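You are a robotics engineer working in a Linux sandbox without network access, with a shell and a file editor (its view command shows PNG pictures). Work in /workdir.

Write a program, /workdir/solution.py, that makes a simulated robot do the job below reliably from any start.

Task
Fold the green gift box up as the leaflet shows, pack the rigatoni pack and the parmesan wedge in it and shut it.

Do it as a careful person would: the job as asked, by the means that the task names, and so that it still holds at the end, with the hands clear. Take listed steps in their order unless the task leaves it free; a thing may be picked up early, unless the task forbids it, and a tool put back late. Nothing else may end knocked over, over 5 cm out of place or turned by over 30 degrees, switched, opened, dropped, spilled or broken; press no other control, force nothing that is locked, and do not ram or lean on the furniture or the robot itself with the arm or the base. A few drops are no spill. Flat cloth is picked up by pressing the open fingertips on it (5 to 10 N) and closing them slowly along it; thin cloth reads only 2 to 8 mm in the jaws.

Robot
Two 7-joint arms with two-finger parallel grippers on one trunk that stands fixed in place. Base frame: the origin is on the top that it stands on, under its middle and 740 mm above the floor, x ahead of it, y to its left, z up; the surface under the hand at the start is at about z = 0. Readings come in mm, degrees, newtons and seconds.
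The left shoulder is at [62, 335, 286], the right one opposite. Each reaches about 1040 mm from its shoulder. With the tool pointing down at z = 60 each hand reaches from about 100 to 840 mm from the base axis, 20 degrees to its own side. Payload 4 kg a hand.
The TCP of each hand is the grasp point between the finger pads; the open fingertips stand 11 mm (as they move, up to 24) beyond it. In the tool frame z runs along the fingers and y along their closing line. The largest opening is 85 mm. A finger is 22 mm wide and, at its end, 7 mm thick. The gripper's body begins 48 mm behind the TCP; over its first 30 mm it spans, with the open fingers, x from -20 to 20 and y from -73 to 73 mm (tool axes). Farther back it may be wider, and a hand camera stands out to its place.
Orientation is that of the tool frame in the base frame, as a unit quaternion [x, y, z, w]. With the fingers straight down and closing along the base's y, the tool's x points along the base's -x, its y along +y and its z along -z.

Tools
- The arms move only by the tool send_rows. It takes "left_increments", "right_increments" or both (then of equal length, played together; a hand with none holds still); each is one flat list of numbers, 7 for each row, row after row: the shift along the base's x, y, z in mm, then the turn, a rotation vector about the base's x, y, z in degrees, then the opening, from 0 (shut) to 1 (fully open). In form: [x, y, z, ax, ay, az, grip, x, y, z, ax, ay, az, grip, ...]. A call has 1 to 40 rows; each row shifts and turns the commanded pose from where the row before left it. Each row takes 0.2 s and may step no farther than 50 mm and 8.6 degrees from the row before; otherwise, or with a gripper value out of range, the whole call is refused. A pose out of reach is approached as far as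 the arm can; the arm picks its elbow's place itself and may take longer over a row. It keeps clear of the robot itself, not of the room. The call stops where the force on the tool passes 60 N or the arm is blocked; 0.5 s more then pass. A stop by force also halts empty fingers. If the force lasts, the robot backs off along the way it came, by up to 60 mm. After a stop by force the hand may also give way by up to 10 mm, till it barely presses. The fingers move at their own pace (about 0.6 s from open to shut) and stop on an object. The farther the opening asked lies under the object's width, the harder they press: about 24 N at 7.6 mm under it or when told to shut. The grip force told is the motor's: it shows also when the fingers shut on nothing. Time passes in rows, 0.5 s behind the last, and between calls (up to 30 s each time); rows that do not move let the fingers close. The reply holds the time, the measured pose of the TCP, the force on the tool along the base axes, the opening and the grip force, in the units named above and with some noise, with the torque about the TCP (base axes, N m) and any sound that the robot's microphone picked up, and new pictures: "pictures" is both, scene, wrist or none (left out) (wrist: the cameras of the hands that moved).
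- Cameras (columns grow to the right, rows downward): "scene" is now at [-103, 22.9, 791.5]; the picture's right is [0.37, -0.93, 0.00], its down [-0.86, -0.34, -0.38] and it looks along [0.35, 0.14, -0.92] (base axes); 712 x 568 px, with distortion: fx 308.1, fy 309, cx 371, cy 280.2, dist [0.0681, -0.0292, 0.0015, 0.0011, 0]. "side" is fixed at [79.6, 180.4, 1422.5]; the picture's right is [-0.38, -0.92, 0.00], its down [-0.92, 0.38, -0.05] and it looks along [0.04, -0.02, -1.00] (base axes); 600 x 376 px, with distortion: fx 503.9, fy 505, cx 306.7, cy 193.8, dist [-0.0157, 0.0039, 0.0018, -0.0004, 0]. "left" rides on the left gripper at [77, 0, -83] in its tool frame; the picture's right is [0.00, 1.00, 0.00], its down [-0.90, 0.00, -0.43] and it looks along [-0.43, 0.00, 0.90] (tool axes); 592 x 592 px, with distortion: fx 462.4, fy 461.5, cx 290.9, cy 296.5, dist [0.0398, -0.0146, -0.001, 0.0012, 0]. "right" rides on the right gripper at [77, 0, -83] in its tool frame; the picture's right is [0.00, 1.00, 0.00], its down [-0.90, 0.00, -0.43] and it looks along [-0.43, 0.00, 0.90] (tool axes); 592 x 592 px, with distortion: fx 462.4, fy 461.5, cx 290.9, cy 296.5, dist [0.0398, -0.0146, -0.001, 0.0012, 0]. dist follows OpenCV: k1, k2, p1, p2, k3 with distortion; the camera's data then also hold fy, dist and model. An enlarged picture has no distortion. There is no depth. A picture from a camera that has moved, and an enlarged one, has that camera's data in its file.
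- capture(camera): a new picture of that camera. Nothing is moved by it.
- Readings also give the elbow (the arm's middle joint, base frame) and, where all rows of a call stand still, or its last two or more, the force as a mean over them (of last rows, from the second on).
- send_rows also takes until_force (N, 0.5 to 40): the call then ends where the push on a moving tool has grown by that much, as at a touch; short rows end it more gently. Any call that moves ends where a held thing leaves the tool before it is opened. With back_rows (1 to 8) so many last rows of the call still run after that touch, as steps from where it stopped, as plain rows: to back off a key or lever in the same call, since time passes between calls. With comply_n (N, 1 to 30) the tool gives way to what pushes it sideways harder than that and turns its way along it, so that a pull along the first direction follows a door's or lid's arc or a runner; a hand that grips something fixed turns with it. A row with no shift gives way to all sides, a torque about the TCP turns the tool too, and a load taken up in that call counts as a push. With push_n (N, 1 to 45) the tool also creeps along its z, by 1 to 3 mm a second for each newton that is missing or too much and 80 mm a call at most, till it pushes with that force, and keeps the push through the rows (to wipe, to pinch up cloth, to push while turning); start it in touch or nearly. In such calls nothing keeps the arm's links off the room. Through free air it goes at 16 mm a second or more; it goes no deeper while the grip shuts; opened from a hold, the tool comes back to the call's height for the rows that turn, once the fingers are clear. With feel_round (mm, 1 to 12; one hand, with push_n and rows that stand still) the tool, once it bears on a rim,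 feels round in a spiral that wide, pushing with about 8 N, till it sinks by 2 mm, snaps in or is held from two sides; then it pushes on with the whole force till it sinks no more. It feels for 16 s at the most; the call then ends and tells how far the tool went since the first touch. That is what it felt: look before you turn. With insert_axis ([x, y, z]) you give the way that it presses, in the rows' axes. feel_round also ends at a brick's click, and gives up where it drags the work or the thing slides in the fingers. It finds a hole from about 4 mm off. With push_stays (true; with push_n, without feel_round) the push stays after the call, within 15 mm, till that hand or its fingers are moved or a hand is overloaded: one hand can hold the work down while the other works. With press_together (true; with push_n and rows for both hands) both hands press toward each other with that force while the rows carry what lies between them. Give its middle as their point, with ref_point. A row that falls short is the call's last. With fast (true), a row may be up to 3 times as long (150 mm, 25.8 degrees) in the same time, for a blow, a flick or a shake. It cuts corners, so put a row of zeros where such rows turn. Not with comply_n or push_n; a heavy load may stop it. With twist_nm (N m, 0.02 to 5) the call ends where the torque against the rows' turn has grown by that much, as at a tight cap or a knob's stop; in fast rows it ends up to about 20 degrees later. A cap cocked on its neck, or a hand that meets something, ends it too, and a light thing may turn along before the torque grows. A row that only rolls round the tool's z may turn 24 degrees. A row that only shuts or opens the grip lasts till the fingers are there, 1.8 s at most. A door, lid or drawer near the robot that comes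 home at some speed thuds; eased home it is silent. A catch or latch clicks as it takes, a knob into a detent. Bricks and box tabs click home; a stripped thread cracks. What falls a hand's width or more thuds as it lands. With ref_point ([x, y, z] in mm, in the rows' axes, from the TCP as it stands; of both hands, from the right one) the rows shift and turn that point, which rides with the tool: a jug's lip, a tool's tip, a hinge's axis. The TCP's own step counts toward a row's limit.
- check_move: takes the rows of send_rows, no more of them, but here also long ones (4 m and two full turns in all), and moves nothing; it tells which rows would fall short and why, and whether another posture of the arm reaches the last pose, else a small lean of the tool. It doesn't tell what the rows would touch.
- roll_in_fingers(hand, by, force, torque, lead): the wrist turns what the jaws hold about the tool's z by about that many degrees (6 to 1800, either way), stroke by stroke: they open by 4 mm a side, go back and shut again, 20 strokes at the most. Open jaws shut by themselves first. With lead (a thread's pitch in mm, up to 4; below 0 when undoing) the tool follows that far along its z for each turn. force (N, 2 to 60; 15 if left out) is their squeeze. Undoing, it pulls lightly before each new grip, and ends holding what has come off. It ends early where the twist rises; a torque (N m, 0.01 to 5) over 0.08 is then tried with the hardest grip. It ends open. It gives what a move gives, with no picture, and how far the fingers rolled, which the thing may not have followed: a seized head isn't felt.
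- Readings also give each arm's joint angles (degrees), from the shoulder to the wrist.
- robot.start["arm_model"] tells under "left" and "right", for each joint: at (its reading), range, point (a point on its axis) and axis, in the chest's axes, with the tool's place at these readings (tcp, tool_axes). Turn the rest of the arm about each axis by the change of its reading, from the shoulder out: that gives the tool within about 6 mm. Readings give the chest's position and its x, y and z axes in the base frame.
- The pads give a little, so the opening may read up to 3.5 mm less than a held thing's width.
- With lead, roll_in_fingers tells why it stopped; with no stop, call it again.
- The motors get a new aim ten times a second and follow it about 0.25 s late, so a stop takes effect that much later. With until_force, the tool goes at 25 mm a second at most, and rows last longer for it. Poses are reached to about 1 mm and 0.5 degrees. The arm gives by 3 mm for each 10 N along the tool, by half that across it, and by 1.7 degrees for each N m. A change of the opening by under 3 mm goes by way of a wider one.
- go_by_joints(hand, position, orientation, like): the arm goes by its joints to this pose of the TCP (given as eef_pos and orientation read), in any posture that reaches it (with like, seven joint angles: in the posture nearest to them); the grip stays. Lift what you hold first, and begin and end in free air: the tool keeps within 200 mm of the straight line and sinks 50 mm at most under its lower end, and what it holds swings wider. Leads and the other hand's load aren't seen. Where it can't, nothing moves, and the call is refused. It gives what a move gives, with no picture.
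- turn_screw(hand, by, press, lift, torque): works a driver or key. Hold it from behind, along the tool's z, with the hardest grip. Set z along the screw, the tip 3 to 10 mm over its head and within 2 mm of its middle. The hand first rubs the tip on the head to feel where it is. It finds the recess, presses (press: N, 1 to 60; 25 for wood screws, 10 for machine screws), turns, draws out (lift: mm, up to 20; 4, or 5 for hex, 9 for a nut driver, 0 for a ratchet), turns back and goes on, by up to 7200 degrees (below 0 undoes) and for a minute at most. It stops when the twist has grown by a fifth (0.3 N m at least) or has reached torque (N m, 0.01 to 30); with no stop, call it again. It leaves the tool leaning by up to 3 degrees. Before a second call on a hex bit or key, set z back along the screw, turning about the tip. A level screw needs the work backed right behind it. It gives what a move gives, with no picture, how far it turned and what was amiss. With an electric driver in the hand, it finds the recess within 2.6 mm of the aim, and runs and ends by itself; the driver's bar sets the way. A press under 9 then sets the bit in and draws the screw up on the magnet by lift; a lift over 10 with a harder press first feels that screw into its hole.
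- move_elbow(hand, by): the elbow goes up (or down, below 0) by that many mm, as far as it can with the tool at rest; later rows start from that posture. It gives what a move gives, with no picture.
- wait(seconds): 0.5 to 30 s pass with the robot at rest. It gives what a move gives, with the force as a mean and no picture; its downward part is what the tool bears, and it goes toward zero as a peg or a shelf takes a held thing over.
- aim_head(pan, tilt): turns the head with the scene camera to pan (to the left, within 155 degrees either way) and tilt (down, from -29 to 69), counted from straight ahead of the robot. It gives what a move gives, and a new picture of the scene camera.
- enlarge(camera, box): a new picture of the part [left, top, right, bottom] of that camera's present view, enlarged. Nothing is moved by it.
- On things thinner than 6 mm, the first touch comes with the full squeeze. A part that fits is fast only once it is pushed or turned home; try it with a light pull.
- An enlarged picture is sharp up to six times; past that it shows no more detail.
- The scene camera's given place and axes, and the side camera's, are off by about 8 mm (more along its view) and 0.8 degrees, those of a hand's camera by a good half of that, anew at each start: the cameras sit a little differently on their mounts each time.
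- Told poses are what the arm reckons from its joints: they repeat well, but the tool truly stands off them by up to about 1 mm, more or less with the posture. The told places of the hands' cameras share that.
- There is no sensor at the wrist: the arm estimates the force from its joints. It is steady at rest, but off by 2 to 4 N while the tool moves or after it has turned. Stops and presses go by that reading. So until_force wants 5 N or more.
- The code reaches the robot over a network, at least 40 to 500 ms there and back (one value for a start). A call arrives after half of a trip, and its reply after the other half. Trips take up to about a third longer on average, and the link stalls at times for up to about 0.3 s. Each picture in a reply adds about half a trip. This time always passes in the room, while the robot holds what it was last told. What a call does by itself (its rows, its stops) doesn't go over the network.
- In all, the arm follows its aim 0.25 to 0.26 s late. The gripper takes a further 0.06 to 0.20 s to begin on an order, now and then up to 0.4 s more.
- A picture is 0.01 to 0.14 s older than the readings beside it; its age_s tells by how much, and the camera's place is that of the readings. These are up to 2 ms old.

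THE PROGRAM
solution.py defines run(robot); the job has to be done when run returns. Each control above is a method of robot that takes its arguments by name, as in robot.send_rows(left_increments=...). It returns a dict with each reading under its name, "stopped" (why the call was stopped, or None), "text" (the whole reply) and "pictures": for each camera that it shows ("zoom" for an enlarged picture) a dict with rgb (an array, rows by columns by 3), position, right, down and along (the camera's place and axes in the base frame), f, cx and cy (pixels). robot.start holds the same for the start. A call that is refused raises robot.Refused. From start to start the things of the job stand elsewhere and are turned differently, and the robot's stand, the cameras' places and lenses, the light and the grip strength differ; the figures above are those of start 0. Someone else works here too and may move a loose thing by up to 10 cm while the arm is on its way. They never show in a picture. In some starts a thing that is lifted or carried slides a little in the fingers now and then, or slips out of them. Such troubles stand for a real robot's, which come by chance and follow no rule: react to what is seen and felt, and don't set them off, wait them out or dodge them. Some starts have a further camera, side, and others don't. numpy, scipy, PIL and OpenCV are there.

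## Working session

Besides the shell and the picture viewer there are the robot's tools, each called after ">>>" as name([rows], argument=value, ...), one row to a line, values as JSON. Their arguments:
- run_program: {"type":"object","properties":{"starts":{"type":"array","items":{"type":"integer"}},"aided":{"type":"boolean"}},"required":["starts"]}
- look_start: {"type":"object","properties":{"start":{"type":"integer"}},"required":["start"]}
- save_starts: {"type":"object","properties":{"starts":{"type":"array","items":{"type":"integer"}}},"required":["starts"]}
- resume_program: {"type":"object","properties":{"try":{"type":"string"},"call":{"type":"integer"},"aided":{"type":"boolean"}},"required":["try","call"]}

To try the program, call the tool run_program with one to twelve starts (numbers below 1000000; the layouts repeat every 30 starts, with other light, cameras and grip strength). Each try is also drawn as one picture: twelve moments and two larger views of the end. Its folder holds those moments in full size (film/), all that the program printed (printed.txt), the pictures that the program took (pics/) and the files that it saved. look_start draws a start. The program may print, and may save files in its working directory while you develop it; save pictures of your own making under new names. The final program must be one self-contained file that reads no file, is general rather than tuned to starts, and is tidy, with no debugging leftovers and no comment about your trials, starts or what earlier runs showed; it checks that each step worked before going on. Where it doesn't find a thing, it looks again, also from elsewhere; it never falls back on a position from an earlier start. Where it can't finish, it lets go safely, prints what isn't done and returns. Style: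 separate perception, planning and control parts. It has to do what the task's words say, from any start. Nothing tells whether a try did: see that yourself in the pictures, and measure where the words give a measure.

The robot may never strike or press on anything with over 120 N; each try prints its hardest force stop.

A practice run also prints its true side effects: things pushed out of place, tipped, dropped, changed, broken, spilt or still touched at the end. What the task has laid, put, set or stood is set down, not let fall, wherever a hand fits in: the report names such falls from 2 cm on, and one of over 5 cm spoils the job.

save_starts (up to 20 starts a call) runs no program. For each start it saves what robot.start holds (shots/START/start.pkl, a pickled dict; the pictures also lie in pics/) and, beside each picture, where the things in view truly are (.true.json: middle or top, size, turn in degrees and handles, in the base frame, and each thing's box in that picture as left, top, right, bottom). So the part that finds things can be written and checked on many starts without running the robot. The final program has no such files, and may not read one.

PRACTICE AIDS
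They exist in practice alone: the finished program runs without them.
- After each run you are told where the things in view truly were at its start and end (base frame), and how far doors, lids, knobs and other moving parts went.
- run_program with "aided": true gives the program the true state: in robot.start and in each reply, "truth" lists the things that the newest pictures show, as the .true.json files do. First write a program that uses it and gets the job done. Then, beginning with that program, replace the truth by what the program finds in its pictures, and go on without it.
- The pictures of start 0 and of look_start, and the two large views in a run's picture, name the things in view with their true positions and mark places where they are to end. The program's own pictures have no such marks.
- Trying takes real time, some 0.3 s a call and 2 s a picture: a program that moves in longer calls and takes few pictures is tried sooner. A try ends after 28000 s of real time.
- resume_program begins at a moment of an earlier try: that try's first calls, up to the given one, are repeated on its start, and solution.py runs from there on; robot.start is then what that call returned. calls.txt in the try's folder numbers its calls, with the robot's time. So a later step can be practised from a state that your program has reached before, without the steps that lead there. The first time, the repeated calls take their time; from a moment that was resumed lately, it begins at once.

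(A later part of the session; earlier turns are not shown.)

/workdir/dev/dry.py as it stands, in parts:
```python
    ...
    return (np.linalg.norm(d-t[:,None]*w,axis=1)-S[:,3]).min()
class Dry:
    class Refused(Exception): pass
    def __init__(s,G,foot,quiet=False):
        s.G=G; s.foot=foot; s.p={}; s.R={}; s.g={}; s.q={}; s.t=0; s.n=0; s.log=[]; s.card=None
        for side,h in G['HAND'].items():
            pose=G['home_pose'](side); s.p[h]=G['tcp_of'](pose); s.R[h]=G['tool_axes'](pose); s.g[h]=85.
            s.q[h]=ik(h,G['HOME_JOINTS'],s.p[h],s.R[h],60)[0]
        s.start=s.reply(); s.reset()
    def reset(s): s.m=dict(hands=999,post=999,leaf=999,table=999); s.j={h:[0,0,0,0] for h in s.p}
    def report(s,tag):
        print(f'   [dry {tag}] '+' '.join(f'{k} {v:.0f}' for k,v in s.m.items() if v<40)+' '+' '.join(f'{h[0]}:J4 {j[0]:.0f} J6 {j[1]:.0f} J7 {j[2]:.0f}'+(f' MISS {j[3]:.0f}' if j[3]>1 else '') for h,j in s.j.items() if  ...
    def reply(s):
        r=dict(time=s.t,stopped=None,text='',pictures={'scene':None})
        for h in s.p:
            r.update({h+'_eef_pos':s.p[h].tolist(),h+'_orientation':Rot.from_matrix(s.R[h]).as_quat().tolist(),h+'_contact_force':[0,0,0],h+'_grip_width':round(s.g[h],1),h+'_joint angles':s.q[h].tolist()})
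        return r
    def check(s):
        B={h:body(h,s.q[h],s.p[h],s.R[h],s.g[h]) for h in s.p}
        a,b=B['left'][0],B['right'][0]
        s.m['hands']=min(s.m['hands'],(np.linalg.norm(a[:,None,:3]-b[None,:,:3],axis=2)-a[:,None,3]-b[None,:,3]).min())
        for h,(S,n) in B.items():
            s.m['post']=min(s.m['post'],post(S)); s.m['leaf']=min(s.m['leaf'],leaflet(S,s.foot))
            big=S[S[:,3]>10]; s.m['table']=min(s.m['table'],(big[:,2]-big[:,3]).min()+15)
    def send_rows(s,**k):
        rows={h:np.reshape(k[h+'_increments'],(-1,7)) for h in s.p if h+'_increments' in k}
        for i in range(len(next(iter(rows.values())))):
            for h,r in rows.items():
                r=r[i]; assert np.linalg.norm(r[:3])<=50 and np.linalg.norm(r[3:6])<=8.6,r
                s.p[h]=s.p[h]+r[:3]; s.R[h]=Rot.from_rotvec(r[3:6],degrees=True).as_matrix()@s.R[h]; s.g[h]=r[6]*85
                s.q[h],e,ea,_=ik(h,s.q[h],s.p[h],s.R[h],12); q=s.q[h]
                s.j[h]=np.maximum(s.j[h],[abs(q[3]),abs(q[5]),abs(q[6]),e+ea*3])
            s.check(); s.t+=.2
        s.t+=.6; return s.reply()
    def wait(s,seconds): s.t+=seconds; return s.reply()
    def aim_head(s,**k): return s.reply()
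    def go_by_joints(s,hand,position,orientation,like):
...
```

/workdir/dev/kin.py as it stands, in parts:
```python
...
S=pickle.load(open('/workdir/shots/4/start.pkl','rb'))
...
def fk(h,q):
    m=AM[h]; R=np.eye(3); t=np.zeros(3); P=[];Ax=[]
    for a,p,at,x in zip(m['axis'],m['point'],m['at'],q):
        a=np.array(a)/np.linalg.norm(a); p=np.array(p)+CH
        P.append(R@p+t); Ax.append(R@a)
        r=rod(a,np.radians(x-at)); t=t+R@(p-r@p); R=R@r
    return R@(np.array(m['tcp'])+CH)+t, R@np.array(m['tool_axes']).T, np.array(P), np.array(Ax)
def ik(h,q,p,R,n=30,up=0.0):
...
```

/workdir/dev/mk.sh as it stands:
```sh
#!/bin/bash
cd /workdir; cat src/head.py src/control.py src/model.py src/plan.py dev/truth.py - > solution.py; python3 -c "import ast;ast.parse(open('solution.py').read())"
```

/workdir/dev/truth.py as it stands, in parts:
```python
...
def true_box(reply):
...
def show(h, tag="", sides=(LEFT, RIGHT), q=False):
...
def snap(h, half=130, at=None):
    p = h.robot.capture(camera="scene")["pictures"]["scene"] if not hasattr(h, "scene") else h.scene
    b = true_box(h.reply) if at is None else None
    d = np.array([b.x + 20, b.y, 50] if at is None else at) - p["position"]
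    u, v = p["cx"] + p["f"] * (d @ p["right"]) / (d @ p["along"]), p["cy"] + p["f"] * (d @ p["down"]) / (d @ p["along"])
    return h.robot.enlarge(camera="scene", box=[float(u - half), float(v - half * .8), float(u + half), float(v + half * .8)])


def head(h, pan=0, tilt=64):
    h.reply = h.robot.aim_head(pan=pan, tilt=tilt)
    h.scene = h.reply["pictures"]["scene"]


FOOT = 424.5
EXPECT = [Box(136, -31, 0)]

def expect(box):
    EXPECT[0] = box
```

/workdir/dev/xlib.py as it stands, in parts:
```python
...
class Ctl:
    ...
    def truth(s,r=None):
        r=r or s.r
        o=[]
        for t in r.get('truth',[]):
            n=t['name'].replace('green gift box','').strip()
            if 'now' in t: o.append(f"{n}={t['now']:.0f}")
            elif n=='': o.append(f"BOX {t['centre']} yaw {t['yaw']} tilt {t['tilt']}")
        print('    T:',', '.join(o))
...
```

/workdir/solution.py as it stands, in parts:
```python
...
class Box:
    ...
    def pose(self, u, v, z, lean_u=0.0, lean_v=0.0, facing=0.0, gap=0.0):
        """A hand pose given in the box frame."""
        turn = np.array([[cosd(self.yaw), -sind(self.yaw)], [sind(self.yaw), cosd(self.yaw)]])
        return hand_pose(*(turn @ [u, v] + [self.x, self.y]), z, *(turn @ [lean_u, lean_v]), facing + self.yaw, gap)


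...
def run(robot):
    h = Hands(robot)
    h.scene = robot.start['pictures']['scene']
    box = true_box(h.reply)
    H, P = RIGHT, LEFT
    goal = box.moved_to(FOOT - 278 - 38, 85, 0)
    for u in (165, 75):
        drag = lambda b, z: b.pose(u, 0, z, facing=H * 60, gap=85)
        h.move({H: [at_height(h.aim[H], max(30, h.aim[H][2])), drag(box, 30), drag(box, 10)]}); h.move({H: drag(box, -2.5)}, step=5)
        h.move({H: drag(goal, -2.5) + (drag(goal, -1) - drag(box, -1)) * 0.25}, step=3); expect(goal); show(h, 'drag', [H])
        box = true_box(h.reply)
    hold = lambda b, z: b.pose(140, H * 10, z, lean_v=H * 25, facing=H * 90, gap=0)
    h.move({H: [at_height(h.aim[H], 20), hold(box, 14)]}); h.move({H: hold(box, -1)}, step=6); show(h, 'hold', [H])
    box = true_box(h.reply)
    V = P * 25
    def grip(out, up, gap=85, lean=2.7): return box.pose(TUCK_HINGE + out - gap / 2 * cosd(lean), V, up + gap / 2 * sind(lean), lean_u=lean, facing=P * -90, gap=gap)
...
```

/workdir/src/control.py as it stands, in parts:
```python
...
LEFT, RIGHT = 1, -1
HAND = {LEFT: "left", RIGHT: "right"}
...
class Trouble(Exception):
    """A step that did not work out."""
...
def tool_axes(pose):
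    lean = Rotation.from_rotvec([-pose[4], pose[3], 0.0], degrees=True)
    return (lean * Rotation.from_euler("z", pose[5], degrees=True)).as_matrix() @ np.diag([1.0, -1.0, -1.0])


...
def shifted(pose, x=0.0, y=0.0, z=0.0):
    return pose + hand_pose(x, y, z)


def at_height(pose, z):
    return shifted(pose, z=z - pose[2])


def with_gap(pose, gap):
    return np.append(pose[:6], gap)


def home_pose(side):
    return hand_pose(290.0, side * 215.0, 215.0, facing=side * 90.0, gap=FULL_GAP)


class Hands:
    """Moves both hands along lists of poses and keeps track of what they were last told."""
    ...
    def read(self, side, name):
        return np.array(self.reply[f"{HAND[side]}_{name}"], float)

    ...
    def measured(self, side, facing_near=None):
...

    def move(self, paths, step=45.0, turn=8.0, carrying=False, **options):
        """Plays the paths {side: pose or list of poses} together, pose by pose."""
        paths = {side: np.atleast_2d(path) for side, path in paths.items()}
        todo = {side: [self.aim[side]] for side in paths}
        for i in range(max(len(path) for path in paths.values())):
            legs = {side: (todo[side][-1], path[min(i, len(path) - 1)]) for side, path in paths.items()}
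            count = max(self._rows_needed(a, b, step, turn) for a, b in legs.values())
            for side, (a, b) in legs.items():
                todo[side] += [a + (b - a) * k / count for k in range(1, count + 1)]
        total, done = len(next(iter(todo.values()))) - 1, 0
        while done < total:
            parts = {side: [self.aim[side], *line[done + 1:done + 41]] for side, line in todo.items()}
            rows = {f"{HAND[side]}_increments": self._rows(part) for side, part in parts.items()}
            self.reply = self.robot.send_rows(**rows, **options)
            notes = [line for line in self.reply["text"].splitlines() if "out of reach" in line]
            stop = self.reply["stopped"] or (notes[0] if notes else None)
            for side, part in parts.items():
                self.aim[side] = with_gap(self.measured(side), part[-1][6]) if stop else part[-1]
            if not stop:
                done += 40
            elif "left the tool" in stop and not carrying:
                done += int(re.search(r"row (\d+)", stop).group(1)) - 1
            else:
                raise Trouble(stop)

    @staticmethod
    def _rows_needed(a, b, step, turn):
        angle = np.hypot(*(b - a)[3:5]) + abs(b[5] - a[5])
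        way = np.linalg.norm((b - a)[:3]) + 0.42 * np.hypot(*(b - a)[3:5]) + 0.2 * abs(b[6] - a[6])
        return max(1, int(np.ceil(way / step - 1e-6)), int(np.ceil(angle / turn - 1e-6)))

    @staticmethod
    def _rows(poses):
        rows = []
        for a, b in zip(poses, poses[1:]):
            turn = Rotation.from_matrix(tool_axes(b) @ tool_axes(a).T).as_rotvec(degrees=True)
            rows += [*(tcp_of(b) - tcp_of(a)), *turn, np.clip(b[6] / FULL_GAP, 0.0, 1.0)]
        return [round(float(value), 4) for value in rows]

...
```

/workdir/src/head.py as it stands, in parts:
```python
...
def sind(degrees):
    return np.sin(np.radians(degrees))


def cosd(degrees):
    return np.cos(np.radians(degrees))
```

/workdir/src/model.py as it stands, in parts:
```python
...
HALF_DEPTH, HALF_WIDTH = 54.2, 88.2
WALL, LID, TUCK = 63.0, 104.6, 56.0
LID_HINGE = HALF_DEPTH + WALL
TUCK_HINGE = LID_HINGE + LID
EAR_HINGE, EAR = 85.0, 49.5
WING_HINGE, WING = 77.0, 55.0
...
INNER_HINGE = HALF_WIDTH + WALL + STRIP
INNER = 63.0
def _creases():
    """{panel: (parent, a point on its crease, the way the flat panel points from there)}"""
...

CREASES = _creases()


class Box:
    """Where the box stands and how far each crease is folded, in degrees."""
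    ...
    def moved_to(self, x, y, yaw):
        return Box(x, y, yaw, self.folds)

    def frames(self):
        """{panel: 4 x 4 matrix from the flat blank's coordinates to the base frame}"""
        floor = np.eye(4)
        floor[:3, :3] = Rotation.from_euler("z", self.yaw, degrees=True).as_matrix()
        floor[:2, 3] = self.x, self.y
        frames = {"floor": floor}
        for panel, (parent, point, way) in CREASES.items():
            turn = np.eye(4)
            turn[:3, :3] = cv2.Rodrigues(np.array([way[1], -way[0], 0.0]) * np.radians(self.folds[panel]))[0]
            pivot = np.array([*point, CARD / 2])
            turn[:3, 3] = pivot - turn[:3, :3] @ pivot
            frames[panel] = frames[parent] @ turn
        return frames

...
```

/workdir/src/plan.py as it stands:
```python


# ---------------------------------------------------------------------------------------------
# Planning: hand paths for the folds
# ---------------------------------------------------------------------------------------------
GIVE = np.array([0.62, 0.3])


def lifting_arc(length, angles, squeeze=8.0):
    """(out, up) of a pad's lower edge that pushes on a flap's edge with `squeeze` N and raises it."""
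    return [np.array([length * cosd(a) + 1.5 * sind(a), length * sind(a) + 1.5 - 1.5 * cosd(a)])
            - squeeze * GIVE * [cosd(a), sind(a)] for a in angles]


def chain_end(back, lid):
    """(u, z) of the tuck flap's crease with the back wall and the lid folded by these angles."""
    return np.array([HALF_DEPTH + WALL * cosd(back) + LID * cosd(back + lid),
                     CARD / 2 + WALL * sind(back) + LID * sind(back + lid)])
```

```bash
cd /workdir; python3 - <<'E'
s=open('src/control.py').read()
a=s.index("    def move(self"); b=s.index("    @staticmethod\n    def _rows_needed")
s=s[:a]+'''    def move(self, paths, step=45.0, turn=8.0, carrying=False, **options):
        """Plays the paths {side: pose or list of poses} together, pose by pose."""
        todo = self._subdivided(paths, step, turn)
        while len(next(iter(todo.values()))):
            rows = {f"{HAND[side]}_increments": self._rows([self.aim[side], *line[:40]]) for side, line in todo.items()}
            self.reply = self.robot.send_rows(**rows, **options)
            notes = [line for line in self.reply["text"].splitlines() if "out of reach" in line]
            stop = self.reply["stopped"] or (notes[0] if notes else None)
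            for side, line in todo.items():
                last = line[:40][-1]
                self.aim[side] = with_gap(self.measured(side), last[6]) if stop else last
            if not stop:
                todo = {side: line[40:] for side, line in todo.items()}
            elif "left the tool" in stop and not carrying:
                row = int(re.search(r"row (\\d+)", stop).group(1))
                todo = self._subdivided({side: line[row - 1:] for side, line in todo.items()}, step, turn)
            else:
                raise Trouble(stop)

    def _subdivided(self, paths, step, turn):
        """The paths from the present aim on, with one pose for each row."""
        paths = {side: np.atleast_2d(path) for side, path in paths.items()}
        lines = {side: [self.aim[side]] for side in paths}
        for i in range(max(len(path) for path in paths.values())):
            legs = {side: (lines[side][-1], path[min(i, len(path) - 1)]) for side, path in paths.items()}
            count = max(self._rows_needed(a, b, step, turn) for a, b in legs.values())
            for side, (a, b) in legs.items():
                lines[side] += [a + (b - a) * k / count for k in range(1, count + 1)]
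        return {side: line[1:] for side, line in lines.items()}

'''+s[b:]
open('src/control.py','w').write(s)
E
sed -n '/^def run/,$p' solution.py | sed 's/facing=H \* 60, gap=85/facing=H * 60, gap=65/' > /tmp/run.py; dev/mk.sh < /tmp/run.py; python3 dev/dry.py | tail -1
```

```text
time 59
```

>>> resume_program(try="010_start4", call=4, aided=true)

```text
start 4: the program ran to its end; ended at 93 s after 30 calls; force stops 0; side effects: gift box flap is still touched; gift box right inner is still touched; picture: runs/019_start4/film.png
truly, at the start (base frame, mm): green gift box middle [136.0, -31.0, 2.0], turned -90.0 degrees; rigatoni pack middle [317.0, 268.0, 10.0], turned -164.0 degrees; green gift box inside top [140.0, -31.0, 3.0], turned -90.0 degrees; parmesan wedge middle [370.0, -218.0, 9.0], turned 100.0 degrees; leaflet middle [521.0, 35.0, 133.0], turned -88.0 degrees; green gift box left lid wing middle [306.0, 70.0, 2.0], turned to 0.0 degrees (shut 90.0, open 0.0); green gift box tuck flap middle [386.0, -30.0, 2.0], turned to -0.0 degrees (shut 90.0, open 0.0); green gift box left back ear middle [220.0, 78.0, 2.0], turned to 0.0 degrees (shut 90.0, open 0.0); green gift box right lid wing middle [306.0, -131.0, 2.0], turned to 0.0 degrees (shut 90.0, open 0.0); green gift box lid middle [306.0, -30.0, 2.0], turned to -0.0 degrees (shut 90.0, open 0.0); green gift box back wall middle [222.0, -31.0, 2.0], turned to -0.0 degrees (shut 90.0, open 0.0); green gift box left inner wall middle [136.0, 158.0, 2.0], turned to 0.0 degrees (shut 90.0, open 0.0); green gift box left wall top middle [136.0, 124.0, 2.0], turned to 0.0 degrees (shut 90.0, open 0.0); green gift box right back ear middle [221.0, -139.0, 2.0], turned to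 0.0 degrees (shut 90.0, open 0.0); green gift box left outer wall middle [136.0, 89.0, 2.0], turned to -0.0 degrees (shut 90.0, open 0.0)
truly, at the end (base frame, mm): green gift box middle [162.0, 84.0, 2.0], turned -88.0 degrees; rigatoni pack middle [317.0, 268.0, 10.0], turned -164.0 degrees; green gift box inside top [166.0, 84.0, 4.0], turned -88.0 degrees; parmesan wedge middle [370.0, -218.0, 9.0], turned 100.0 degrees; green gift box tuck flap middle [385.0, 91.0, 63.0], turned to 57.1 degrees (shut 90.0, open 0.0); green gift box right inner wall middle [168.0, -105.0, 2.0], turned to 0.7 degrees (shut 90.0, open 0.0); green gift box right wall top middle [167.0, -70.0, 2.0], turned to -0.6 degrees (shut 90.0, open 0.0); green gift box lid middle [329.0, 89.0, 19.0], turned to 18.8 degrees (shut 90.0, open 0.0); green gift box right outer wall middle [166.0, -36.0, 2.0], turned to 0.3 degrees (shut 90.0, open 0.0); green gift box right back ear middle [249.0, -22.0, 2.0], turned to 0.8 degrees (shut 90.0, open 0.0); green gift box left lid wing middle [326.0, 189.0, 20.0], turned to 0.5 degrees (shut 90.0, open 0.0); green gift box right lid wing middle [332.0, -11.0, 19.0], turned to 0.6 degrees (shut 90.0, open 0.0); green gift box right front ear middle [81.0, -27.0, 2.0], turned to 0.4 degrees (shut 90.0, open 0.0); leaflet middle [521.0, 35.0, 133.0], turned -88.0 degrees; green gift box back wall middle [248.0, 87.0, 2.0], turned to 0.0 degrees (shut 90.0, open 0.0); green gift box left back ear middle [243.0, 196.0, 3.0], turned to 0.5 degrees (shut 90.0, open 0.0)
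truly, parts that move: green gift box left lid wing turns from 90 (shut) to 0 (open) degrees: 0 at the start, 0 to 0.5 on the way, 0.5 at the end; green gift box tuck flap turns from 90 (shut) to 0 (open) degrees: -0 at the start, -21.4 to 89.7 on the way, 57.1 at the end; green gift box left back ear turns from 90 (shut) to 0 (open) degrees: 0 at the start, 0 to 0.5 on the way, 0.5 at the end; green gift box right lid wing turns from 90 (shut) to 0 (open) degrees: 0 at the start, 0 to 0.7 on the way, 0.6 at the end; green gift box lid turns from 90 (shut) to 0 (open) degrees: -0 at the start, -0 to 30.3 on the way, 18.8 at the end; green gift box back wall turns from 90 (shut) to 0 (open) degrees: -0 at the start, -0.1 to 96.5 on the way, 0 at the end; green gift box left inner wall turns from 90 (shut) to 0 (open) degrees: 0 at the start, 0 to 0 on the way, 0 at the end; green gift box left wall top turns from 90 (shut) to 0 (open) degrees: 0 at the start, 0 to 0.1 on the way, 0 at the end
drag t=46 |r e=[0.6 1.  6. ] F=[-1  6  3] w=60.8 | 108.0,66.3,5.1,t0 
drag t=51 |r e=[ 2.3 -2.6  5.3] F=[ 0 -5 10] w=66.5 | 107.8,73.5,4.4,t0 
hold t=55 |r e=[ 1.4 -0.3  8.2] F=[-2 -3 21] w=0.0 | 107.8,73.9,4.4,t0 
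lift27 t=65 |l e=[ 3.1 -0.1 -0.1] F=[ 6 -2 -2] w=85.5 | 107.5,73.3,4.6,t0 T25
let go t=66 |l e=[-1.1 -0.3 -0.1] F=[-2 -3  2] w=85.1 | 107.5,73.3,4.6,t0 T6
lift48 t=69 |l e=[ 3.7 -0.1  0.6] F=[ 5 -1  1] w=85.5 | 107.5,73.3,4.6,t0 T44
push20 t=70 |l e=[ 1.9 -0.8  0.6] F=[ 5 -2  2] w=85.5 | 107.5,73.3,4.6,t0 T67
push2 t=72 |l e=[ 0.1 -0.  -1.4] F=[ 1 -1 -4] w=36.5 | 107.5,73.3,4.6,t0 T88
pinched t=74 |l e=[-1.9 -1.5  1.6] F=[-4 -1  7] w=3.0 |r e=[ 1.2 -0.   8.2] F=[-3 -3 19] w=0.0 | 107.5,73.3,4.6,t0 T90
pulled t=78 |l e=[-1.5 -0.5 -0.3] F=[-2 -3  0] w=2.7 | 168.0,86.1,-0.0,t0 T90
(40, 18) t=83 |l e=[-0.6  0.4  0.6] F=[2 0 1] w=3.0 | 164.9,85.2,0.8,t0 B42 L13 T36
(100, 26, -15) t=86 |l e=[-2.  -1.6  1.7] F=[-3 -5  5] w=3.0 | 164.9,85.2,0.8,t0 B96 L30 T-21 rO-1
(25, 0, 18, 3) t=90 |l e=[-1.8 -1.2 -1.4] F=[-5 -3  1] w=2.7 | 167.9,86.0,0.0,t0 B18 L11 T43
(30, -18, 18) t=91 |l e=[ 0.8 -0.1  0. ] F=[ 0 -3  1] w=2.7 | 167.0,85.6,0.4,t0 B11 L12 T50
(38, -35, 18) t=92 |l e=[3.8 1.  0.4] F=[3 0 3] w=2.7 | 165.6,85.1,0.9,t0 B5 L16 T52
(45, -50, 15) t=92 |l e=[6.2 3.4 0.7] F=[8 5 3] w=3.0 | 161.9,84.1,1.8,t0 L19 T57
```

```bash
cd /workdir
tail -n 14 runs/019_start4/calls.txt | tr '\n' ';'; dev/mk.sh <<'E'
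def run(robot):
    h = Hands(robot)
    head(h)
    H, P = RIGHT, LEFT
    V = 25
    h.aim[P][6] = 0; h.aim[H][2] = -3; h.aim[H][6] = 0
    box = Box(168, 86, 0); expect(box)
    def pinch(b, back, lid, lean=0, depth=9.5, gap=0, du=0):
        u, z = chain_end(back, lid) + depth * np.array([sind(lean), cosd(lean)])
        return b.pose(u + du, V, z, lean_u=lean, facing=P * -90, gap=gap)
    h.move({P: [pinch(box, *a) for a in [(5, 8), (20, 12), (42, 14), (65, 25)]]}, step=20); show(h, 'up', [P])
    h.move({P: [pinch(box, 63, 27, 0, 9.5, 36, -16)]}, step=6); show(h, 'open', [P])
    h.move({P: [pinch(box, 63, 27, 0, -11.5, 36, -16)]}, step=6); show(h, 'down', [P])
    h.move({P: [pinch(box, 63, 27, 0, -11.5, 14, -5), pinch(box, 63, 27, 0, -11.5, 0)]}, step=5); h.move({P: h.aim[P]}); show(h, 'deep', [P])
    for leg in ([(75, 0), (90, 0)], [(105, 0), (120, 0)], [(135, -5), (150, -10)], [(160, -15), (168, -15)]):
        h.move({P: [pinch(box, b, 90 - lean - b, lean, -11.5) for b, lean in leg]}, step=10); show(h, str(leg[-1]), [P])
    h.wait(3); snap(h)
    for leg in ([(150, -10), (135, -5), (120, 0), (105, 0), (90, 0)],):
        h.move({P: [pinch(box, b, 90 - lean - b, lean, -11.5) for b, lean in leg]}, step=10); show(h, str(leg[-1]), [P])
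    h.move({P: with_gap(h.aim[P], 70)}); h.move({P: shifted(h.aim[P], z=90)}); h.wait(1); show(h, 'free', [P]); snap(h)
E
```

```text
21 71.6 s send_rows;22 73.6 s send_rows;23 74.3 s send_rows;24 76.5 s send_rows;25 78.5 s send_rows;26 79.3 s send_rows;27 80.5 s send_rows;28 82.9 s send_rows;29 86.0 s send_rows;30 90.0 s send_rows;31 90.8 s send_rows;32 91.6 s send_rows;33 92.4 s send_rows;34 92.5 s enlarge;
```

>>> resume_program(try="019_start4", call=27, aided=true)

```text
start 4: the program ran to its end; ended at 107 s after 17 calls; force stops 0; side effects: gift box right inner is still touched; picture: runs/020_start4/film.png
truly, at the start (base frame, mm): green gift box middle [136.0, -31.0, 2.0], turned -90.0 degrees; rigatoni pack middle [317.0, 268.0, 10.0], turned -164.0 degrees; green gift box inside top [140.0, -31.0, 3.0], turned -90.0 degrees; parmesan wedge middle [370.0, -218.0, 9.0], turned 100.0 degrees; leaflet middle [521.0, 35.0, 133.0], turned -88.0 degrees; green gift box left lid wing middle [306.0, 70.0, 2.0], turned to 0.0 degrees (shut 90.0, open 0.0); green gift box tuck flap middle [386.0, -30.0, 2.0], turned to -0.0 degrees (shut 90.0, open 0.0); green gift box left back ear middle [220.0, 78.0, 2.0], turned to 0.0 degrees (shut 90.0, open 0.0); green gift box right lid wing middle [306.0, -131.0, 2.0], turned to 0.0 degrees (shut 90.0, open 0.0); green gift box lid middle [306.0, -30.0, 2.0], turned to -0.0 degrees (shut 90.0, open 0.0); green gift box back wall middle [222.0, -31.0, 2.0], turned to -0.0 degrees (shut 90.0, open 0.0); green gift box left inner wall middle [136.0, 158.0, 2.0], turned to 0.0 degrees (shut 90.0, open 0.0); green gift box left wall top middle [136.0, 124.0, 2.0], turned to 0.0 degrees (shut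 90.0, open 0.0); green gift box right back ear middle [221.0, -139.0, 2.0], turned to 0.0 degrees (shut 90.0, open 0.0); green gift box left outer wall middle [136.0, 89.0, 2.0], turned to -0.0 degrees (shut 90.0, open 0.0)
truly, at the end (base frame, mm): green gift box middle [168.0, 86.0, 2.0], turned -90.0 degrees; rigatoni pack middle [317.0, 268.0, 10.0], turned -164.0 degrees; green gift box inside top [172.0, 86.0, 3.0], turned -90.0 degrees; parmesan wedge middle [370.0, -218.0, 9.0], turned 100.0 degrees; green gift box right inner wall middle [169.0, -103.0, 2.0], turned to 0.7 degrees (shut 90.0, open 0.0); green gift box right wall top middle [168.0, -69.0, 2.0], turned to -0.3 degrees (shut 90.0, open 0.0); green gift box right outer wall middle [168.0, -34.0, 2.0], turned to -0.4 degrees (shut 90.0, open 0.0); green gift box right back ear middle [235.0, -20.0, 31.0], turned to -24.6 degrees (shut 90.0, open 0.0); green gift box tuck flap middle [269.0, 87.0, 189.0], turned to 19.8 degrees (shut 90.0, open 0.0); green gift box right lid wing middle [248.0, -14.0, 113.0], turned to 0.6 degrees (shut 90.0, open 0.0); green gift box right front ear middle [84.0, -23.0, 2.0], turned to 0.3 degrees (shut 90.0, open 0.0); green gift box lid middle [248.0, 87.0, 113.0], turned to -16.4 degrees (shut 90.0, open 0.0); green gift box left lid wing middle [248.0, 187.0, 113.0], turned to 0.5 degrees (shut 90.0, open 0.0); green gift box back wall middle [225.0, 86.0, 33.0], turned to 84.2 degrees (shut 90.0, open 0.0); green gift box front wall middle [83.0, 86.0, 2.0], turned to 0.1 degrees (shut 90.0, open 0.0); green gift box left back ear middle [235.0, 193.0, 30.0], turned to -24.6 degrees (shut 90.0, open 0.0)
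truly, parts that move: green gift box left lid wing turns from 90 (shut) to 0 (open) degrees: 0 at the start, 0 to 0.5 on the way, 0.5 at the end; green gift box tuck flap turns from 90 (shut) to 0 (open) degrees: -0 at the start, -7.2 to 89.7 on the way, 19.8 at the end; green gift box left back ear turns from 90 (shut) to 0 (open) degrees: 0 at the start, -50.7 to 0.5 on the way, -24.6 at the end; green gift box right lid wing turns from 90 (shut) to 0 (open) degrees: 0 at the start, 0 to 0.7 on the way, 0.6 at the end; green gift box lid turns from 90 (shut) to 0 (open) degrees: -0 at the start, -48.2 to 22.3 on the way, -16.4 at the end; green gift box back wall turns from 90 (shut) to 0 (open) degrees: -0 at the start, -0.1 to 155.4 on the way, 84.2 at the end; green gift box left inner wall turns from 90 (shut) to 0 (open) degrees: 0 at the start, 0 to 0 on the way, 0 at the end; green gift box left wall top turns from 90 (shut) to 0 (open) degrees: 0 at the start, 0 to 0.1 on the way, 0 at the end
up t=85 |l e=[ 1.5 -0.4  1.2] F=[ 1 -4  1] w=3.0 | 164.8,85.2,1.0,t0 B65 L22 T4
open t=86 |l e=[1.  0.4 1.2] F=[ 0 -2  1] w=36.1 | 164.7,85.1,1.1,t0 B64 L20 T32
down t=88 |l e=[0.9 0.7 0.1] F=[ 0 -3  0] w=36.1 | 164.7,85.3,1.0,t0 B66 L20 T32
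deep t=90 |l e=[ 0.3  0.4 -0.4] F=[-2 -1  0] w=3.4 | 164.6,85.2,1.1,t0 B65 L21 T5
(90, 0) t=92 |l e=[ 1.9 -0.   0.1] F=[ 1 -4 -1] w=3.0 | 164.9,85.1,1.0,t0 B82 L10 rO-2 rI1
(120, 0) t=93 |l e=[ 3.4 -0.2  5.6] F=[ 1 -2 13] w=4.6 | 164.0,85.2,1.2,t0 B98 T-7
(150, -10) t=95 |l e=[-0.1 -1.3  7.8] F=[-7 -2 19] w=3.0 | 163.9,85.1,1.2,t0 B140 L-38 lEb-4 rEb-4
(168, -15) t=96 |l e=[-4.9 -2.2 16.1] F=[-16   1  47] w=4.2 | 163.9,85.1,1.1,t0 B146 L-34 T-6 lEb-16 rEb-16
(90, 0) t=103 |l e=[ 0.3 -0.2 -0.1] F=[-3 -6 -1] w=3.0 | 167.9,86.1,0.1,t0 B92 L-4 T2 lEb-25 rEb-25 rO-3 rS1 rI2
free t=107 |l e=[0.8 0.7 0.4] F=[ 0 -2  0] w=70.3 | 167.8,86.1,0.1,t0 B84 L-16 T20 lEb-25 rEb-25
```

```bash
cd /workdir
python3 - <<'E'
s=open('/workdir/src/model.py').read()
s=s.replace('''CREASES = _creases()
''','''def _outlines():
    """{panel: corners of the flat panel}"""
    def both_sides(half):
        return half + [(u, -v) for u, v in reversed(half)]

    end = TUCK_HINGE + TUCK
    outlines = {"floor": both_sides([(-HALF_DEPTH, HALF_WIDTH), (HALF_DEPTH, HALF_WIDTH)]),
                "front": both_sides([(-LID_HINGE, EAR_HINGE), (-HALF_DEPTH, EAR_HINGE)]),
                "back": both_sides([(HALF_DEPTH, EAR_HINGE), (LID_HINGE, EAR_HINGE)]),
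                "lid": both_sides([(LID_HINGE, WING_HINGE), (TUCK_HINGE, WING_HINGE)]),
                "tuck": both_sides([(TUCK_HINGE, 73.0)] + [(end - 17 + 17 * sind(a), 56 + 17 * cosd(a))
                                                          for a in (0, 30, 60, 90)])}
    ear = [(58.8, EAR_HINGE), (62.2, 134.5), (101.2, 134.5), (116.2, 109.0), (118.2, EAR_HINGE)]
    halves = {"back ear": ear, "front ear": [(-u, v) for u, v in ear],
              "wing": [(120.5, WING_HINGE), (122.0, 85.0), (126.0, 95.0), (132.5, 104.0), (141.5, 114.0),
                       (152.5, 123.0), (166.5, 132.0), (199.0, 132.0), (218.0, WING_HINGE)],
              "outer": [(-57.0, HALF_WIDTH), (-57.0, HALF_WIDTH + WALL), (57.0, HALF_WIDTH + WALL), (57.0, HALF_WIDTH)],
              "strip": [(-57.0, HALF_WIDTH + WALL), (-57.0, INNER_HINGE), (57.0, INNER_HINGE), (57.0, HALF_WIDTH + WALL)],
              "inner": [(-53.0, INNER_HINGE), (-50.0, INNER_HINGE + INNER), (50.0, INNER_HINGE + INNER),
                        (53.0, INNER_HINGE)]}
    for side, name in HAND.items():
        outlines.update({f"{name} {panel}": [(u, side * v) for u, v in half] for panel, half in halves.items()})
    return {panel: np.array(corners) for panel, corners in outlines.items()}


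CREASES = _creases()
OUTLINES = _outlines()
''')
s=s.replace('''    def frames(self):''','''    def folded(self, folds):
        return Box(self.x, self.y, self.yaw, self.folds | folds)

    def frames(self):''')
open('/workdir/src/model.py','w').write(s)
s=open('/workdir/dev/dry.py').read()
s=s.replace('''class Dry:''','''def carddist(S,box,G,skip):
    import cv2
    out={}
    for n,M in box.frames().items():
        if any(k in n for k in skip): continue
        L=(S[:,:3]-M[:3,3])@M[:3,:3]; poly=G['OUTLINES'][n].astype(np.float32)
        d=np.array([max(0,-cv2.pointPolygonTest(poly,(float(a),float(b)),True)) for a,b in L[:,:2]])
        out[n]=(np.hypot(d,np.maximum(np.abs(L[:,2]-1.5)-1.5,0))-S[:,3]).min()
    return out
class Dry:''')
s=s.replace('''            big=S[S[:,3]>10]''','''            if s.G['EXPECT'][1] is not None and h in s.moving:
                for k,d in carddist(S[:n],s.G['EXPECT'][0],s.G,s.G['EXPECT'][1]).items():
                    if d<8: k=h[0]+'>'+s.G['SHORT'].get(k,k); s.m[k]=min(s.m.get(k,99),d)
            big=S[S[:,3]>10]''')
s=s.replace('''        for i in range(len(next(iter(rows.values())))):''','''        s.moving=list(rows)
        for i in range(len(next(iter(rows.values())))):''')
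s=s.replace("for k,v in s.m.items() if v<40","for k,v in s.m.items() if v<25")
open('/workdir/dev/dry.py','w').write(s)
s=open('/workdir/dev/truth.py').read()
s=s[:s.index("EXPECT = [")]+'''EXPECT = [Box(136, -31, 0), None]
DRY = None


def expect(box, touch=None):
    EXPECT[:] = box, touch
'''
open('/workdir/dev/truth.py','w').write(s)
E
cat > /tmp/run.py <<'E'
def run(robot):
    h = Hands(robot)
    head(h)
    H, P = RIGHT, LEFT
    V = 25
    box = Box(168, 86, 0); expect(box)
    def pinch(b, back, lid, lean=0, depth=9.5, gap=0, du=0):
        u, z = chain_end(back, lid) + depth * np.array([sind(lean), cosd(lean)])
        return b.pose(u + du, V, z, lean_u=lean, facing=P * -90, gap=gap)
    if DRY: h.move({P: pinch(box, 0, 1), H: box.pose(35, -190, -3, facing=-60)}); show(h, 'setup')
    h.aim[P][6] = 0; h.aim[H][2] = -3; h.aim[H][6] = 0
    h.move({P: [pinch(box, *a) for a in [(5, 8), (20, 12), (42, 14), (65, 22)]]}, step=20)
    h.move({P: [pinch(box, 65, 22, 0, 9.5, 36, -16), pinch(box, 65, 22, 0, -13, 36, -16), pinch(box, 65, 22, 0, -13, 14, -5), pinch(box, 65, 22, 0, -13, 0)]}, step=6); h.move({P: h.aim[P]}); show(h, 'deep', [P])
    for leg in ([(78, 8, 8), (88, 0, 18)], [(100, -15, 15)], [(120, -35, 8), (132, -42, 0)], [(142, -45, -7)]):
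        h.move({P: [pinch(box, *a, -13) for a in leg]}, step=10); show(h, str(leg[-1]), [P])
    h.wait(20); show(h, 'held', [P])
    h.move({P: [pinch(box, *a, -13) for a in [(130, -40, 0), (115, -32, 7), (100, -25, 15), (86, -18, 22)]]}, step=10); show(h, 'back', [P])
    h.move({H: [at_height(h.aim[H], 30), home_pose(H)]})
    goal = box.moved_to(min(300, FOOT - 105), 0, 0)
    h.move({P: [shifted(h.aim[P], z=6), shifted(pinch(goal, 86, -18, 22, -13), z=6), pinch(goal, 86, -18, 22, -13)]}, step=10); show(h, 'carried', [P])
    back = -tool_axes(h.aim[P])[:, 2]
    h.move({P: [with_gap(h.aim[P], 70)] * 2 + [shifted(with_gap(h.aim[P], 70), *(back * 80))]}); expect(goal.folded({'back': 84, 'lid': -16, 'tuck': 20}), ['floor', 'front']); show(h, 'free', [P])
    # front wall
    box = true_box(h.reply)
    hold = lambda z: box.pose(25, H * 25, z, lean_u=-8, lean_v=H * 25, facing=-H * 180)
    def grip(out, up, gap=85, lean=2.7, v=23): return box.pose(-HALF_DEPTH - out + gap / 2 * cosd(lean), P * v, up + gap / 2 * sind(lean), lean_u=-lean, facing=P * -90, gap=gap)
    L = 63.5
    h.move({P: [box.pose(-60, 60, 280, facing=P * -90, gap=85), grip(L + 5, 100), grip(L + 5, 8)]}); show(h, 'P there', [P])
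    h.move({H: [box.pose(-20, H * 200, 170, facing=-H * 180), box.pose(25, H * 85, 100, lean_u=-8, lean_v=H * 25, facing=-H * 180), hold(14)]}); h.move({H: hold(-1)}, step=6); show(h, 'hold', [H])
    h.move({P: [grip(L + 5, -0.7), grip(L - 4, -0.7), *(grip(*p) for p in lifting_arc(L, range(3, 28, 3), 6.5))]}, step=4); show(h, 'lift27', [P])
    h.move({P: [grip(L + 4, 24), grip(L + 4, 0.5)]}, step=10); show(h, 'let go', [P])
    h.move({P: [grip(*(p - [0, 7.5])) for p in lifting_arc(L, range(8, 49, 5), 5)]}, step=5); show(h, 'lift48', [P])
    h.move({P: [grip(25, 42, v=35), grip(15, 42, 55, v=45), grip(1.5, 44, 34, v=55)]}, step=5); show(h, 'F90', [P])
    h.move({P: [grip(48 * cosd(a) + 1.5 * sind(a), 1.5 + 48 * sind(a) - 1.5 * cosd(a), 34, 8, 55) for a in range(100, 143, 7)]}, step=6); show(h, 'F142', [P])
    h.wait(20); show(h, 'held', [P])
    h.move({P: [grip(48 * cosd(a) + 1.5 * sind(a), 1.5 + 48 * sind(a) - 1.5 * cosd(a), 34, 8, 55) for a in (125, 108, 90, 75)] + [grip(16, 90, 34, 8, 55)]}, step=12); show(h, 'free', [P])
    snap(h)
E
dev/mk.sh < /tmp/run.py; python3 dev/dry.py; python3 dev/dry.py 365 | tail -12
```

```text
   [dry setup] leaf 20 r:J4 140 J6 55 J7 130
   [dry deep]  
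   [dry (88, 0, 18)]  
   [dry (100, -15, 15)]  
   [dry (132, -42, 0)]  
   [dry (142, -45, -7)]  
   [dry held]  
   [dry back]  
   [dry carried]  r:J4 138 J6 57 J7 129
   [dry free]  
   [dry P there]  
   [dry hold] hands -6 r:J4 140 J6 57 J7 174
   [dry lift27] hands -9 
   [dry let go] hands -5 
   [dry lift48] hands -8 
   [dry F90] hands 4 
   [dry F142] hands 14 
   [dry held]  
   [dry free] hands 18 
time 100
   [dry carried]  r:J4 138 J6 57 J7 129
   [dry free] leaf 14 
   [dry P there]  
   [dry hold] hands -6 r:J4 145 J6 57 J7 174 MISS 2
   [dry lift27] hands -9 
   [dry let go] hands -5 
   [dry lift48] hands -8 
   [dry F90] hands 4 
   [dry F142] hands 14 
   [dry held]  
   [dry free] hands 18 
time 100
```

```bash
cd /workdir; python3 - <<'E'
s=open('/tmp/run.py').read()
s=s.replace("FOOT - 105), 0, 0)","FOOT - 105), 35, 0)").replace("lean_u=-lean, facing=P * -90","lean_u=-lean, facing=P * 90").replace("box.pose(-60, 60, 280, facing=P * -90, gap=85)","box.pose(-40, 30, 280, facing=P * -90, gap=85), box.pose(-70, 25, 240, facing=P * 90, gap=85)")
s=s.replace("box.pose(-20, H * 200, 170, facing=-H * 180)","box.pose(20, H * 200, 170, facing=-H * 150)")
open('/tmp/run.py','w').write(s)
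E
dev/mk.sh < /tmp/run.py; python3 dev/dry.py | tail -10; python3 dev/dry.py 365 | tail -10
```

```text
   [dry P there]  l:J4 132 J6 85 J7 174
   [dry hold]  r:J4 137 J6 57 J7 157
   [dry lift27] hands 19 l:J4 133 J6 18 J7 175
   [dry let go] hands 23 l:J4 133 J6 18 J7 175
   [dry lift48] hands 14 l:J4 132 J6 22 J7 174
   [dry F90] hands 16 l:J4 131 J6 23 J7 168
   [dry F142]  l:J4 134 J6 22 J7 171
   [dry held]  
   [dry free]  l:J4 136 J6 29 J7 175
time 105
   [dry P there]  l:J4 136 J6 82 J7 175
   [dry hold]  r:J4 142 J6 57 J7 168
   [dry lift27] hands 19 l:J4 136 J6 16 J7 175
   [dry let go] hands 23 l:J4 136 J6 15 J7 175
   [dry lift48] hands 14 l:J4 135 J6 19 J7 174
   [dry F90] hands 16 l:J4 135 J6 20 J7 169
   [dry F142]  l:J4 137 J6 19 J7 173
   [dry held]  
   [dry free]  l:J4 139 J6 28 J7 175
time 104
```

```bash
cd /workdir; python3 - <<'E'
s=open('/workdir/dev/dry.py').read()
s=s.replace("    def aim_head(","""    def move_elbow(s,hand,by):
        for _ in range(60):
            q=s.q[hand]; _,_,P,Ax=fk(hand,q); tp=s.p[hand]
            J=np.vstack([np.cross(Ax,tp-P).T/300,Ax.T]); n=np.linalg.svd(J)[2][-1]
            c=[ik(hand,q+d*n,tp,s.R[hand],5) for d in (-3,0,3)]
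            s.q[hand]=max(c,key=lambda r:r[3][3][2]-100*r[1])[0]
        return s.reply()
    def aim_head(""")
open('/workdir/dev/dry.py','w').write(s)
s=open('/workdir/src/control.py').read()
s+='''
    def raise_elbow(self, side):
        """Undoes the sideways drift of the elbow that turning the hand brings."""
        self.reply = self.robot.move_elbow(hand=HAND[side], by=200.0)
'''
open('/workdir/src/control.py','w').write(s)
s=open('/tmp/run.py').read()
s=s.replace("box.pose(-70, 25, 240, facing=P * 90, gap=85), grip(L + 5, 100), grip(L + 5, 8)]}); show(h, 'P there', [P])","box.pose(-70, 25, 240, facing=P * 90, gap=85), grip(L + 5, 100)]}); show(h, 'P there', [P], q=True); h.raise_elbow(P); show(h, 'elbow', [P], q=True); h.move({P: grip(L + 5, 8)})")
s=s.replace("facing=-H * 180), hold(14)]});","facing=-H * 180)]}); show(h, 'H there', [H], q=True); h.raise_elbow(H); show(h, 'elbow', [H], q=True); h.move({H: hold(14)});")
open('/tmp/run.py','w').write(s)
E
dev/mk.sh < /tmp/run.py; python3 dev/dry.py | tail -13
```

```text
   [dry P there]  l:J4 127 J6 85 J7 171
   [dry elbow]  
   [dry H there]  l:J4 133 J6 25 J7 154 r:J4 137 J6 57 J7 157
   [dry elbow]  
   [dry hold]  r:J4 137 J6 18 J7 160
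   [dry lift27] hands 19 l:J4 133 J6 17 J7 154
   [dry let go] hands 23 l:J4 133 J6 16 J7 154
   [dry lift48] hands 14 l:J4 132 J6 20 J7 154
   [dry F90] hands 16 l:J4 132 J6 21 J7 150
   [dry F142]  l:J4 134 J6 20 J7 153
   [dry held]  
   [dry free]  l:J4 136 J6 27 J7 157
time 105
```

>>> resume_program(try="019_start4", call=27, aided=true)

```text
start 4: the program ran to its end; ended at 185 s after 28 calls; force stops 0; side effects: gift box is still touched; picture: runs/021_start4/film.png
truly, at the start (base frame, mm): green gift box middle [136.0, -31.0, 2.0], turned -90.0 degrees; rigatoni pack middle [317.0, 268.0, 10.0], turned -164.0 degrees; green gift box inside top [140.0, -31.0, 3.0], turned -90.0 degrees; parmesan wedge middle [370.0, -218.0, 9.0], turned 100.0 degrees; leaflet middle [521.0, 35.0, 133.0], turned -88.0 degrees; green gift box left lid wing middle [306.0, 70.0, 2.0], turned to 0.0 degrees (shut 90.0, open 0.0); green gift box tuck flap middle [386.0, -30.0, 2.0], turned to -0.0 degrees (shut 90.0, open 0.0); green gift box left back ear middle [220.0, 78.0, 2.0], turned to 0.0 degrees (shut 90.0, open 0.0); green gift box right lid wing middle [306.0, -131.0, 2.0], turned to 0.0 degrees (shut 90.0, open 0.0); green gift box lid middle [306.0, -30.0, 2.0], turned to -0.0 degrees (shut 90.0, open 0.0); green gift box back wall middle [222.0, -31.0, 2.0], turned to -0.0 degrees (shut 90.0, open 0.0); green gift box left inner wall middle [136.0, 158.0, 2.0], turned to 0.0 degrees (shut 90.0, open 0.0); green gift box left wall top middle [136.0, 124.0, 2.0], turned to 0.0 degrees (shut 90.0, open 0.0); green gift box right back ear middle [221.0, -139.0, 2.0], turned to 0.0 degrees (shut 90.0, open 0.0); green gift box left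 outer wall middle [136.0, 89.0, 2.0], turned to -0.0 degrees (shut 90.0, open 0.0)
truly, at the end (base frame, mm): green gift box middle [300.0, 37.0, 2.0], turned -91.0 degrees; rigatoni pack middle [405.0, 267.0, 10.0], turned -166.0 degrees; green gift box inside top [304.0, 37.0, 3.0], turned -91.0 degrees; parmesan wedge middle [370.0, -218.0, 9.0], turned 100.0 degrees; green gift box back wall middle [362.0, 36.0, 32.0], turned to 75.4 degrees (shut 90.0, open 0.0); green gift box right back ear middle [361.0, -73.0, 31.0], turned to -1.2 degrees (shut 90.0, open 0.0); green gift box right outer wall middle [299.0, -83.0, 2.0], turned to 0.0 degrees (shut 90.0, open 0.0); green gift box front wall middle [215.0, 38.0, 2.0], turned to 0.0 degrees (shut 90.0, open 0.0); green gift box lid middle [401.0, 36.0, 105.0], turned to -21.2 degrees (shut 90.0, open 0.0); green gift box right wall top middle [299.0, -118.0, 2.0], turned to -0.0 degrees (shut 90.0, open 0.0); green gift box right front ear middle [215.0, -71.0, 2.0], turned to 0.2 degrees (shut 90.0, open 0.0); green gift box left front ear middle [218.0, 147.0, 2.0], turned to 0.2 degrees (shut 90.0, open 0.0); green gift box right lid wing middle [400.0, -64.0, 105.0], turned to 0.6 degrees (shut 90.0, open 0.0); green gift box left outer wall middle [302.0, 157.0, 2.0], turned to 0.2 degrees (shut 90.0, open 0.0); green gift box left back ear middle [364.0, 145.0, 31.0], turned to -1.2 degrees (shut 90.0, open 0.0); green gift box right inner wall middle [298.0, -152.0, 2.0], turned to 0.5 degrees (shut 90.0, open 0.0)
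truly, parts that move: green gift box left lid wing turns from 90 (shut) to 0 (open) degrees: 0 at the start, 0 to 0.5 on the way, 0.5 at the end; green gift box tuck flap turns from 90 (shut) to 0 (open) degrees: -0 at the start, -8.7 to 89.7 on the way, 8.6 at the end; green gift box left back ear turns from 90 (shut) to 0 (open) degrees: 0 at the start, -2.9 to 0.5 on the way, -1.2 at the end; green gift box right lid wing turns from 90 (shut) to 0 (open) degrees: 0 at the start, 0 to 0.6 on the way, 0.6 at the end; green gift box lid turns from 90 (shut) to 0 (open) degrees: -0 at the start, -41 to 13.6 on the way, -21.2 at the end; green gift box back wall turns from 90 (shut) to 0 (open) degrees: -0 at the start, -0 to 136.7 on the way, 75.4 at the end; green gift box left inner wall turns from 90 (shut) to 0 (open) degrees: 0 at the start, 0 to 0 on the way, 0 at the end; green gift box left wall top turns from 90 (shut) to 0 (open) degrees: 0 at the start, 0 to 0.1 on the way, 0.1 at the end
deep t=89 |l e=[ 1.2  0.5 -0.4] F=[-2 -2  0] w=5.3 | 164.6,85.3,1.1,t0 B70 L11 T14
(88, 0, 18) t=91 |l e=[ 4.  -0.1  0.1] F=[ 2 -2 -2] w=4.9 | 161.1,84.7,1.9,t0 B89 L-7 T-9 rO-1 rI1
(100, -15, 15) t=92 |l e=[4.1 0.3 0. ] F=[ 2 -3 -1] w=4.9 | 160.9,84.9,2.0,t0 B91 L-7 T-9
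(132, -42, 0) t=94 |l e=[ 0.2 -0.8  4.4] F=[-4 -2 12] w=3.0 | 160.9,84.8,2.0,t0 B124 L-34 T1
(142, -45, -7) t=95 |l e=[-0.7 -1.2  4.4] F=[-8 -3 13] w=3.0 | 160.9,85.0,2.1,t0 B136 L-40 T2
held t=116 |l e=[-0.5 -1.   3.3] F=[-7 -4 11] w=3.0 | 161.9,85.0,1.9,t0 B137 L-41 T2 lEb-3 rEb-3
back t=119 |l e=[ 0.6  0.1 -0.7] F=[-3 -4 -1] w=3.0 | 165.3,85.6,1.0,t0 B82 L-15 T1 lEb-1 rEb-1
carried t=125 |l e=[ 0.5  0.7 -0.7] F=[-2 -2  0] w=2.7 | 298.4,35.9,0.2,t0 B83 L-16 lEb-1 rEb-1
free t=126 |l e=[0.1 0.2 0.1] F=[-2 -1 -1] w=69.5 | 298.5,35.6,0.2,t0 B76 L-21 T9 lEb-1 rEb-1
P there t=133 |l e=[0.4 0.5 0.3] F=[-2 -4  0] w=84.7 q=[  53   19  -10  128   10   32 -162] | 298.8,35.8,0.2,t0 B76 L-21 T9 lEb-1 rEb-1
elbow t=134 |l e=[0.4 0.7 0.6] F=[-1 -4  0] w=84.7 q=[  53   19  -10  128   10   32 -162] | 298.8,35.8,0.2,t0 B76 L-21 T9 lEb-1 rEb-1 ['left hand out of reach, approached as far as the arm can: row 1']
H there t=144 |r e=[-1.6 -0.7 -0.2] F=[-1  0 -1] w=0.0 q=[ -1  25 -43 136  16   4 129] | 298.7,35.8,0.1,t0 B76 L-21 T9 lEb-1 rEb-1
elbow t=144 |r e=[-1.3 -1.2  0. ] F=[-1  1 -1] w=0.0 q=[ -1  24 -43 136  16   4 129] | 298.7,35.8,0.1,t0 B76 L-21 T9 lEb-1 rEb-1 ['right hand out of reach, approached as far as the arm can: row 1']
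hold t=147 |r e=[-1.7 -1.2  5.7] F=[-4 -4 16] w=0.0 | 298.9,35.7,0.1,t0 B76 L-21 T9 lEb-1 rEb-1
lift27 t=150 |l e=[ 0.6  1.  -0.3] F=[-2 -3 -1] w=84.7 | 300.0,36.4,-0.4,t0 B76 L-21 T9 lEb-1 rEb-1
let go t=152 |l e=[0.6 0.5 0.5] F=[ 0 -2  1] w=84.7 | 300.0,36.3,-0.4,t0 B75 L-21 T9 lEb-1 rEb-1
lift48 t=156 |l e=[0.9 0.4 0.3] F=[-3 -2 -1] w=84.7 | 300.0,36.6,-0.7,t0 B75 L-21 T9 lEb-1 rEb-1
F90 t=159 |l e=[ 0.9  0.8 -0.1] F=[-1 -3 -1] w=34.6 | 300.0,36.6,-0.7,t0 B75 L-21 T9 lEb-1 rEb-1
F142 t=162 |l e=[0.1 0.4 0.4] F=[-3 -1  1] w=34.6 | 300.0,36.6,-0.7,t0 B75 L-21 T9 lEb-1 rEb-1
held t=182 |l e=[0.1 0.4 0.7] F=[-2 -2 -2] w=34.6 | 300.1,36.8,-0.6,t0 B75 L-21 T9 lEb-1 rEb-1
free t=185 |l e=[0.8 0.7 1. ] F=[-3 -2 -1] w=34.6 | 300.1,37.0,-0.6,t0 B75 L-21 T9 lEb-1 rEb-1
```

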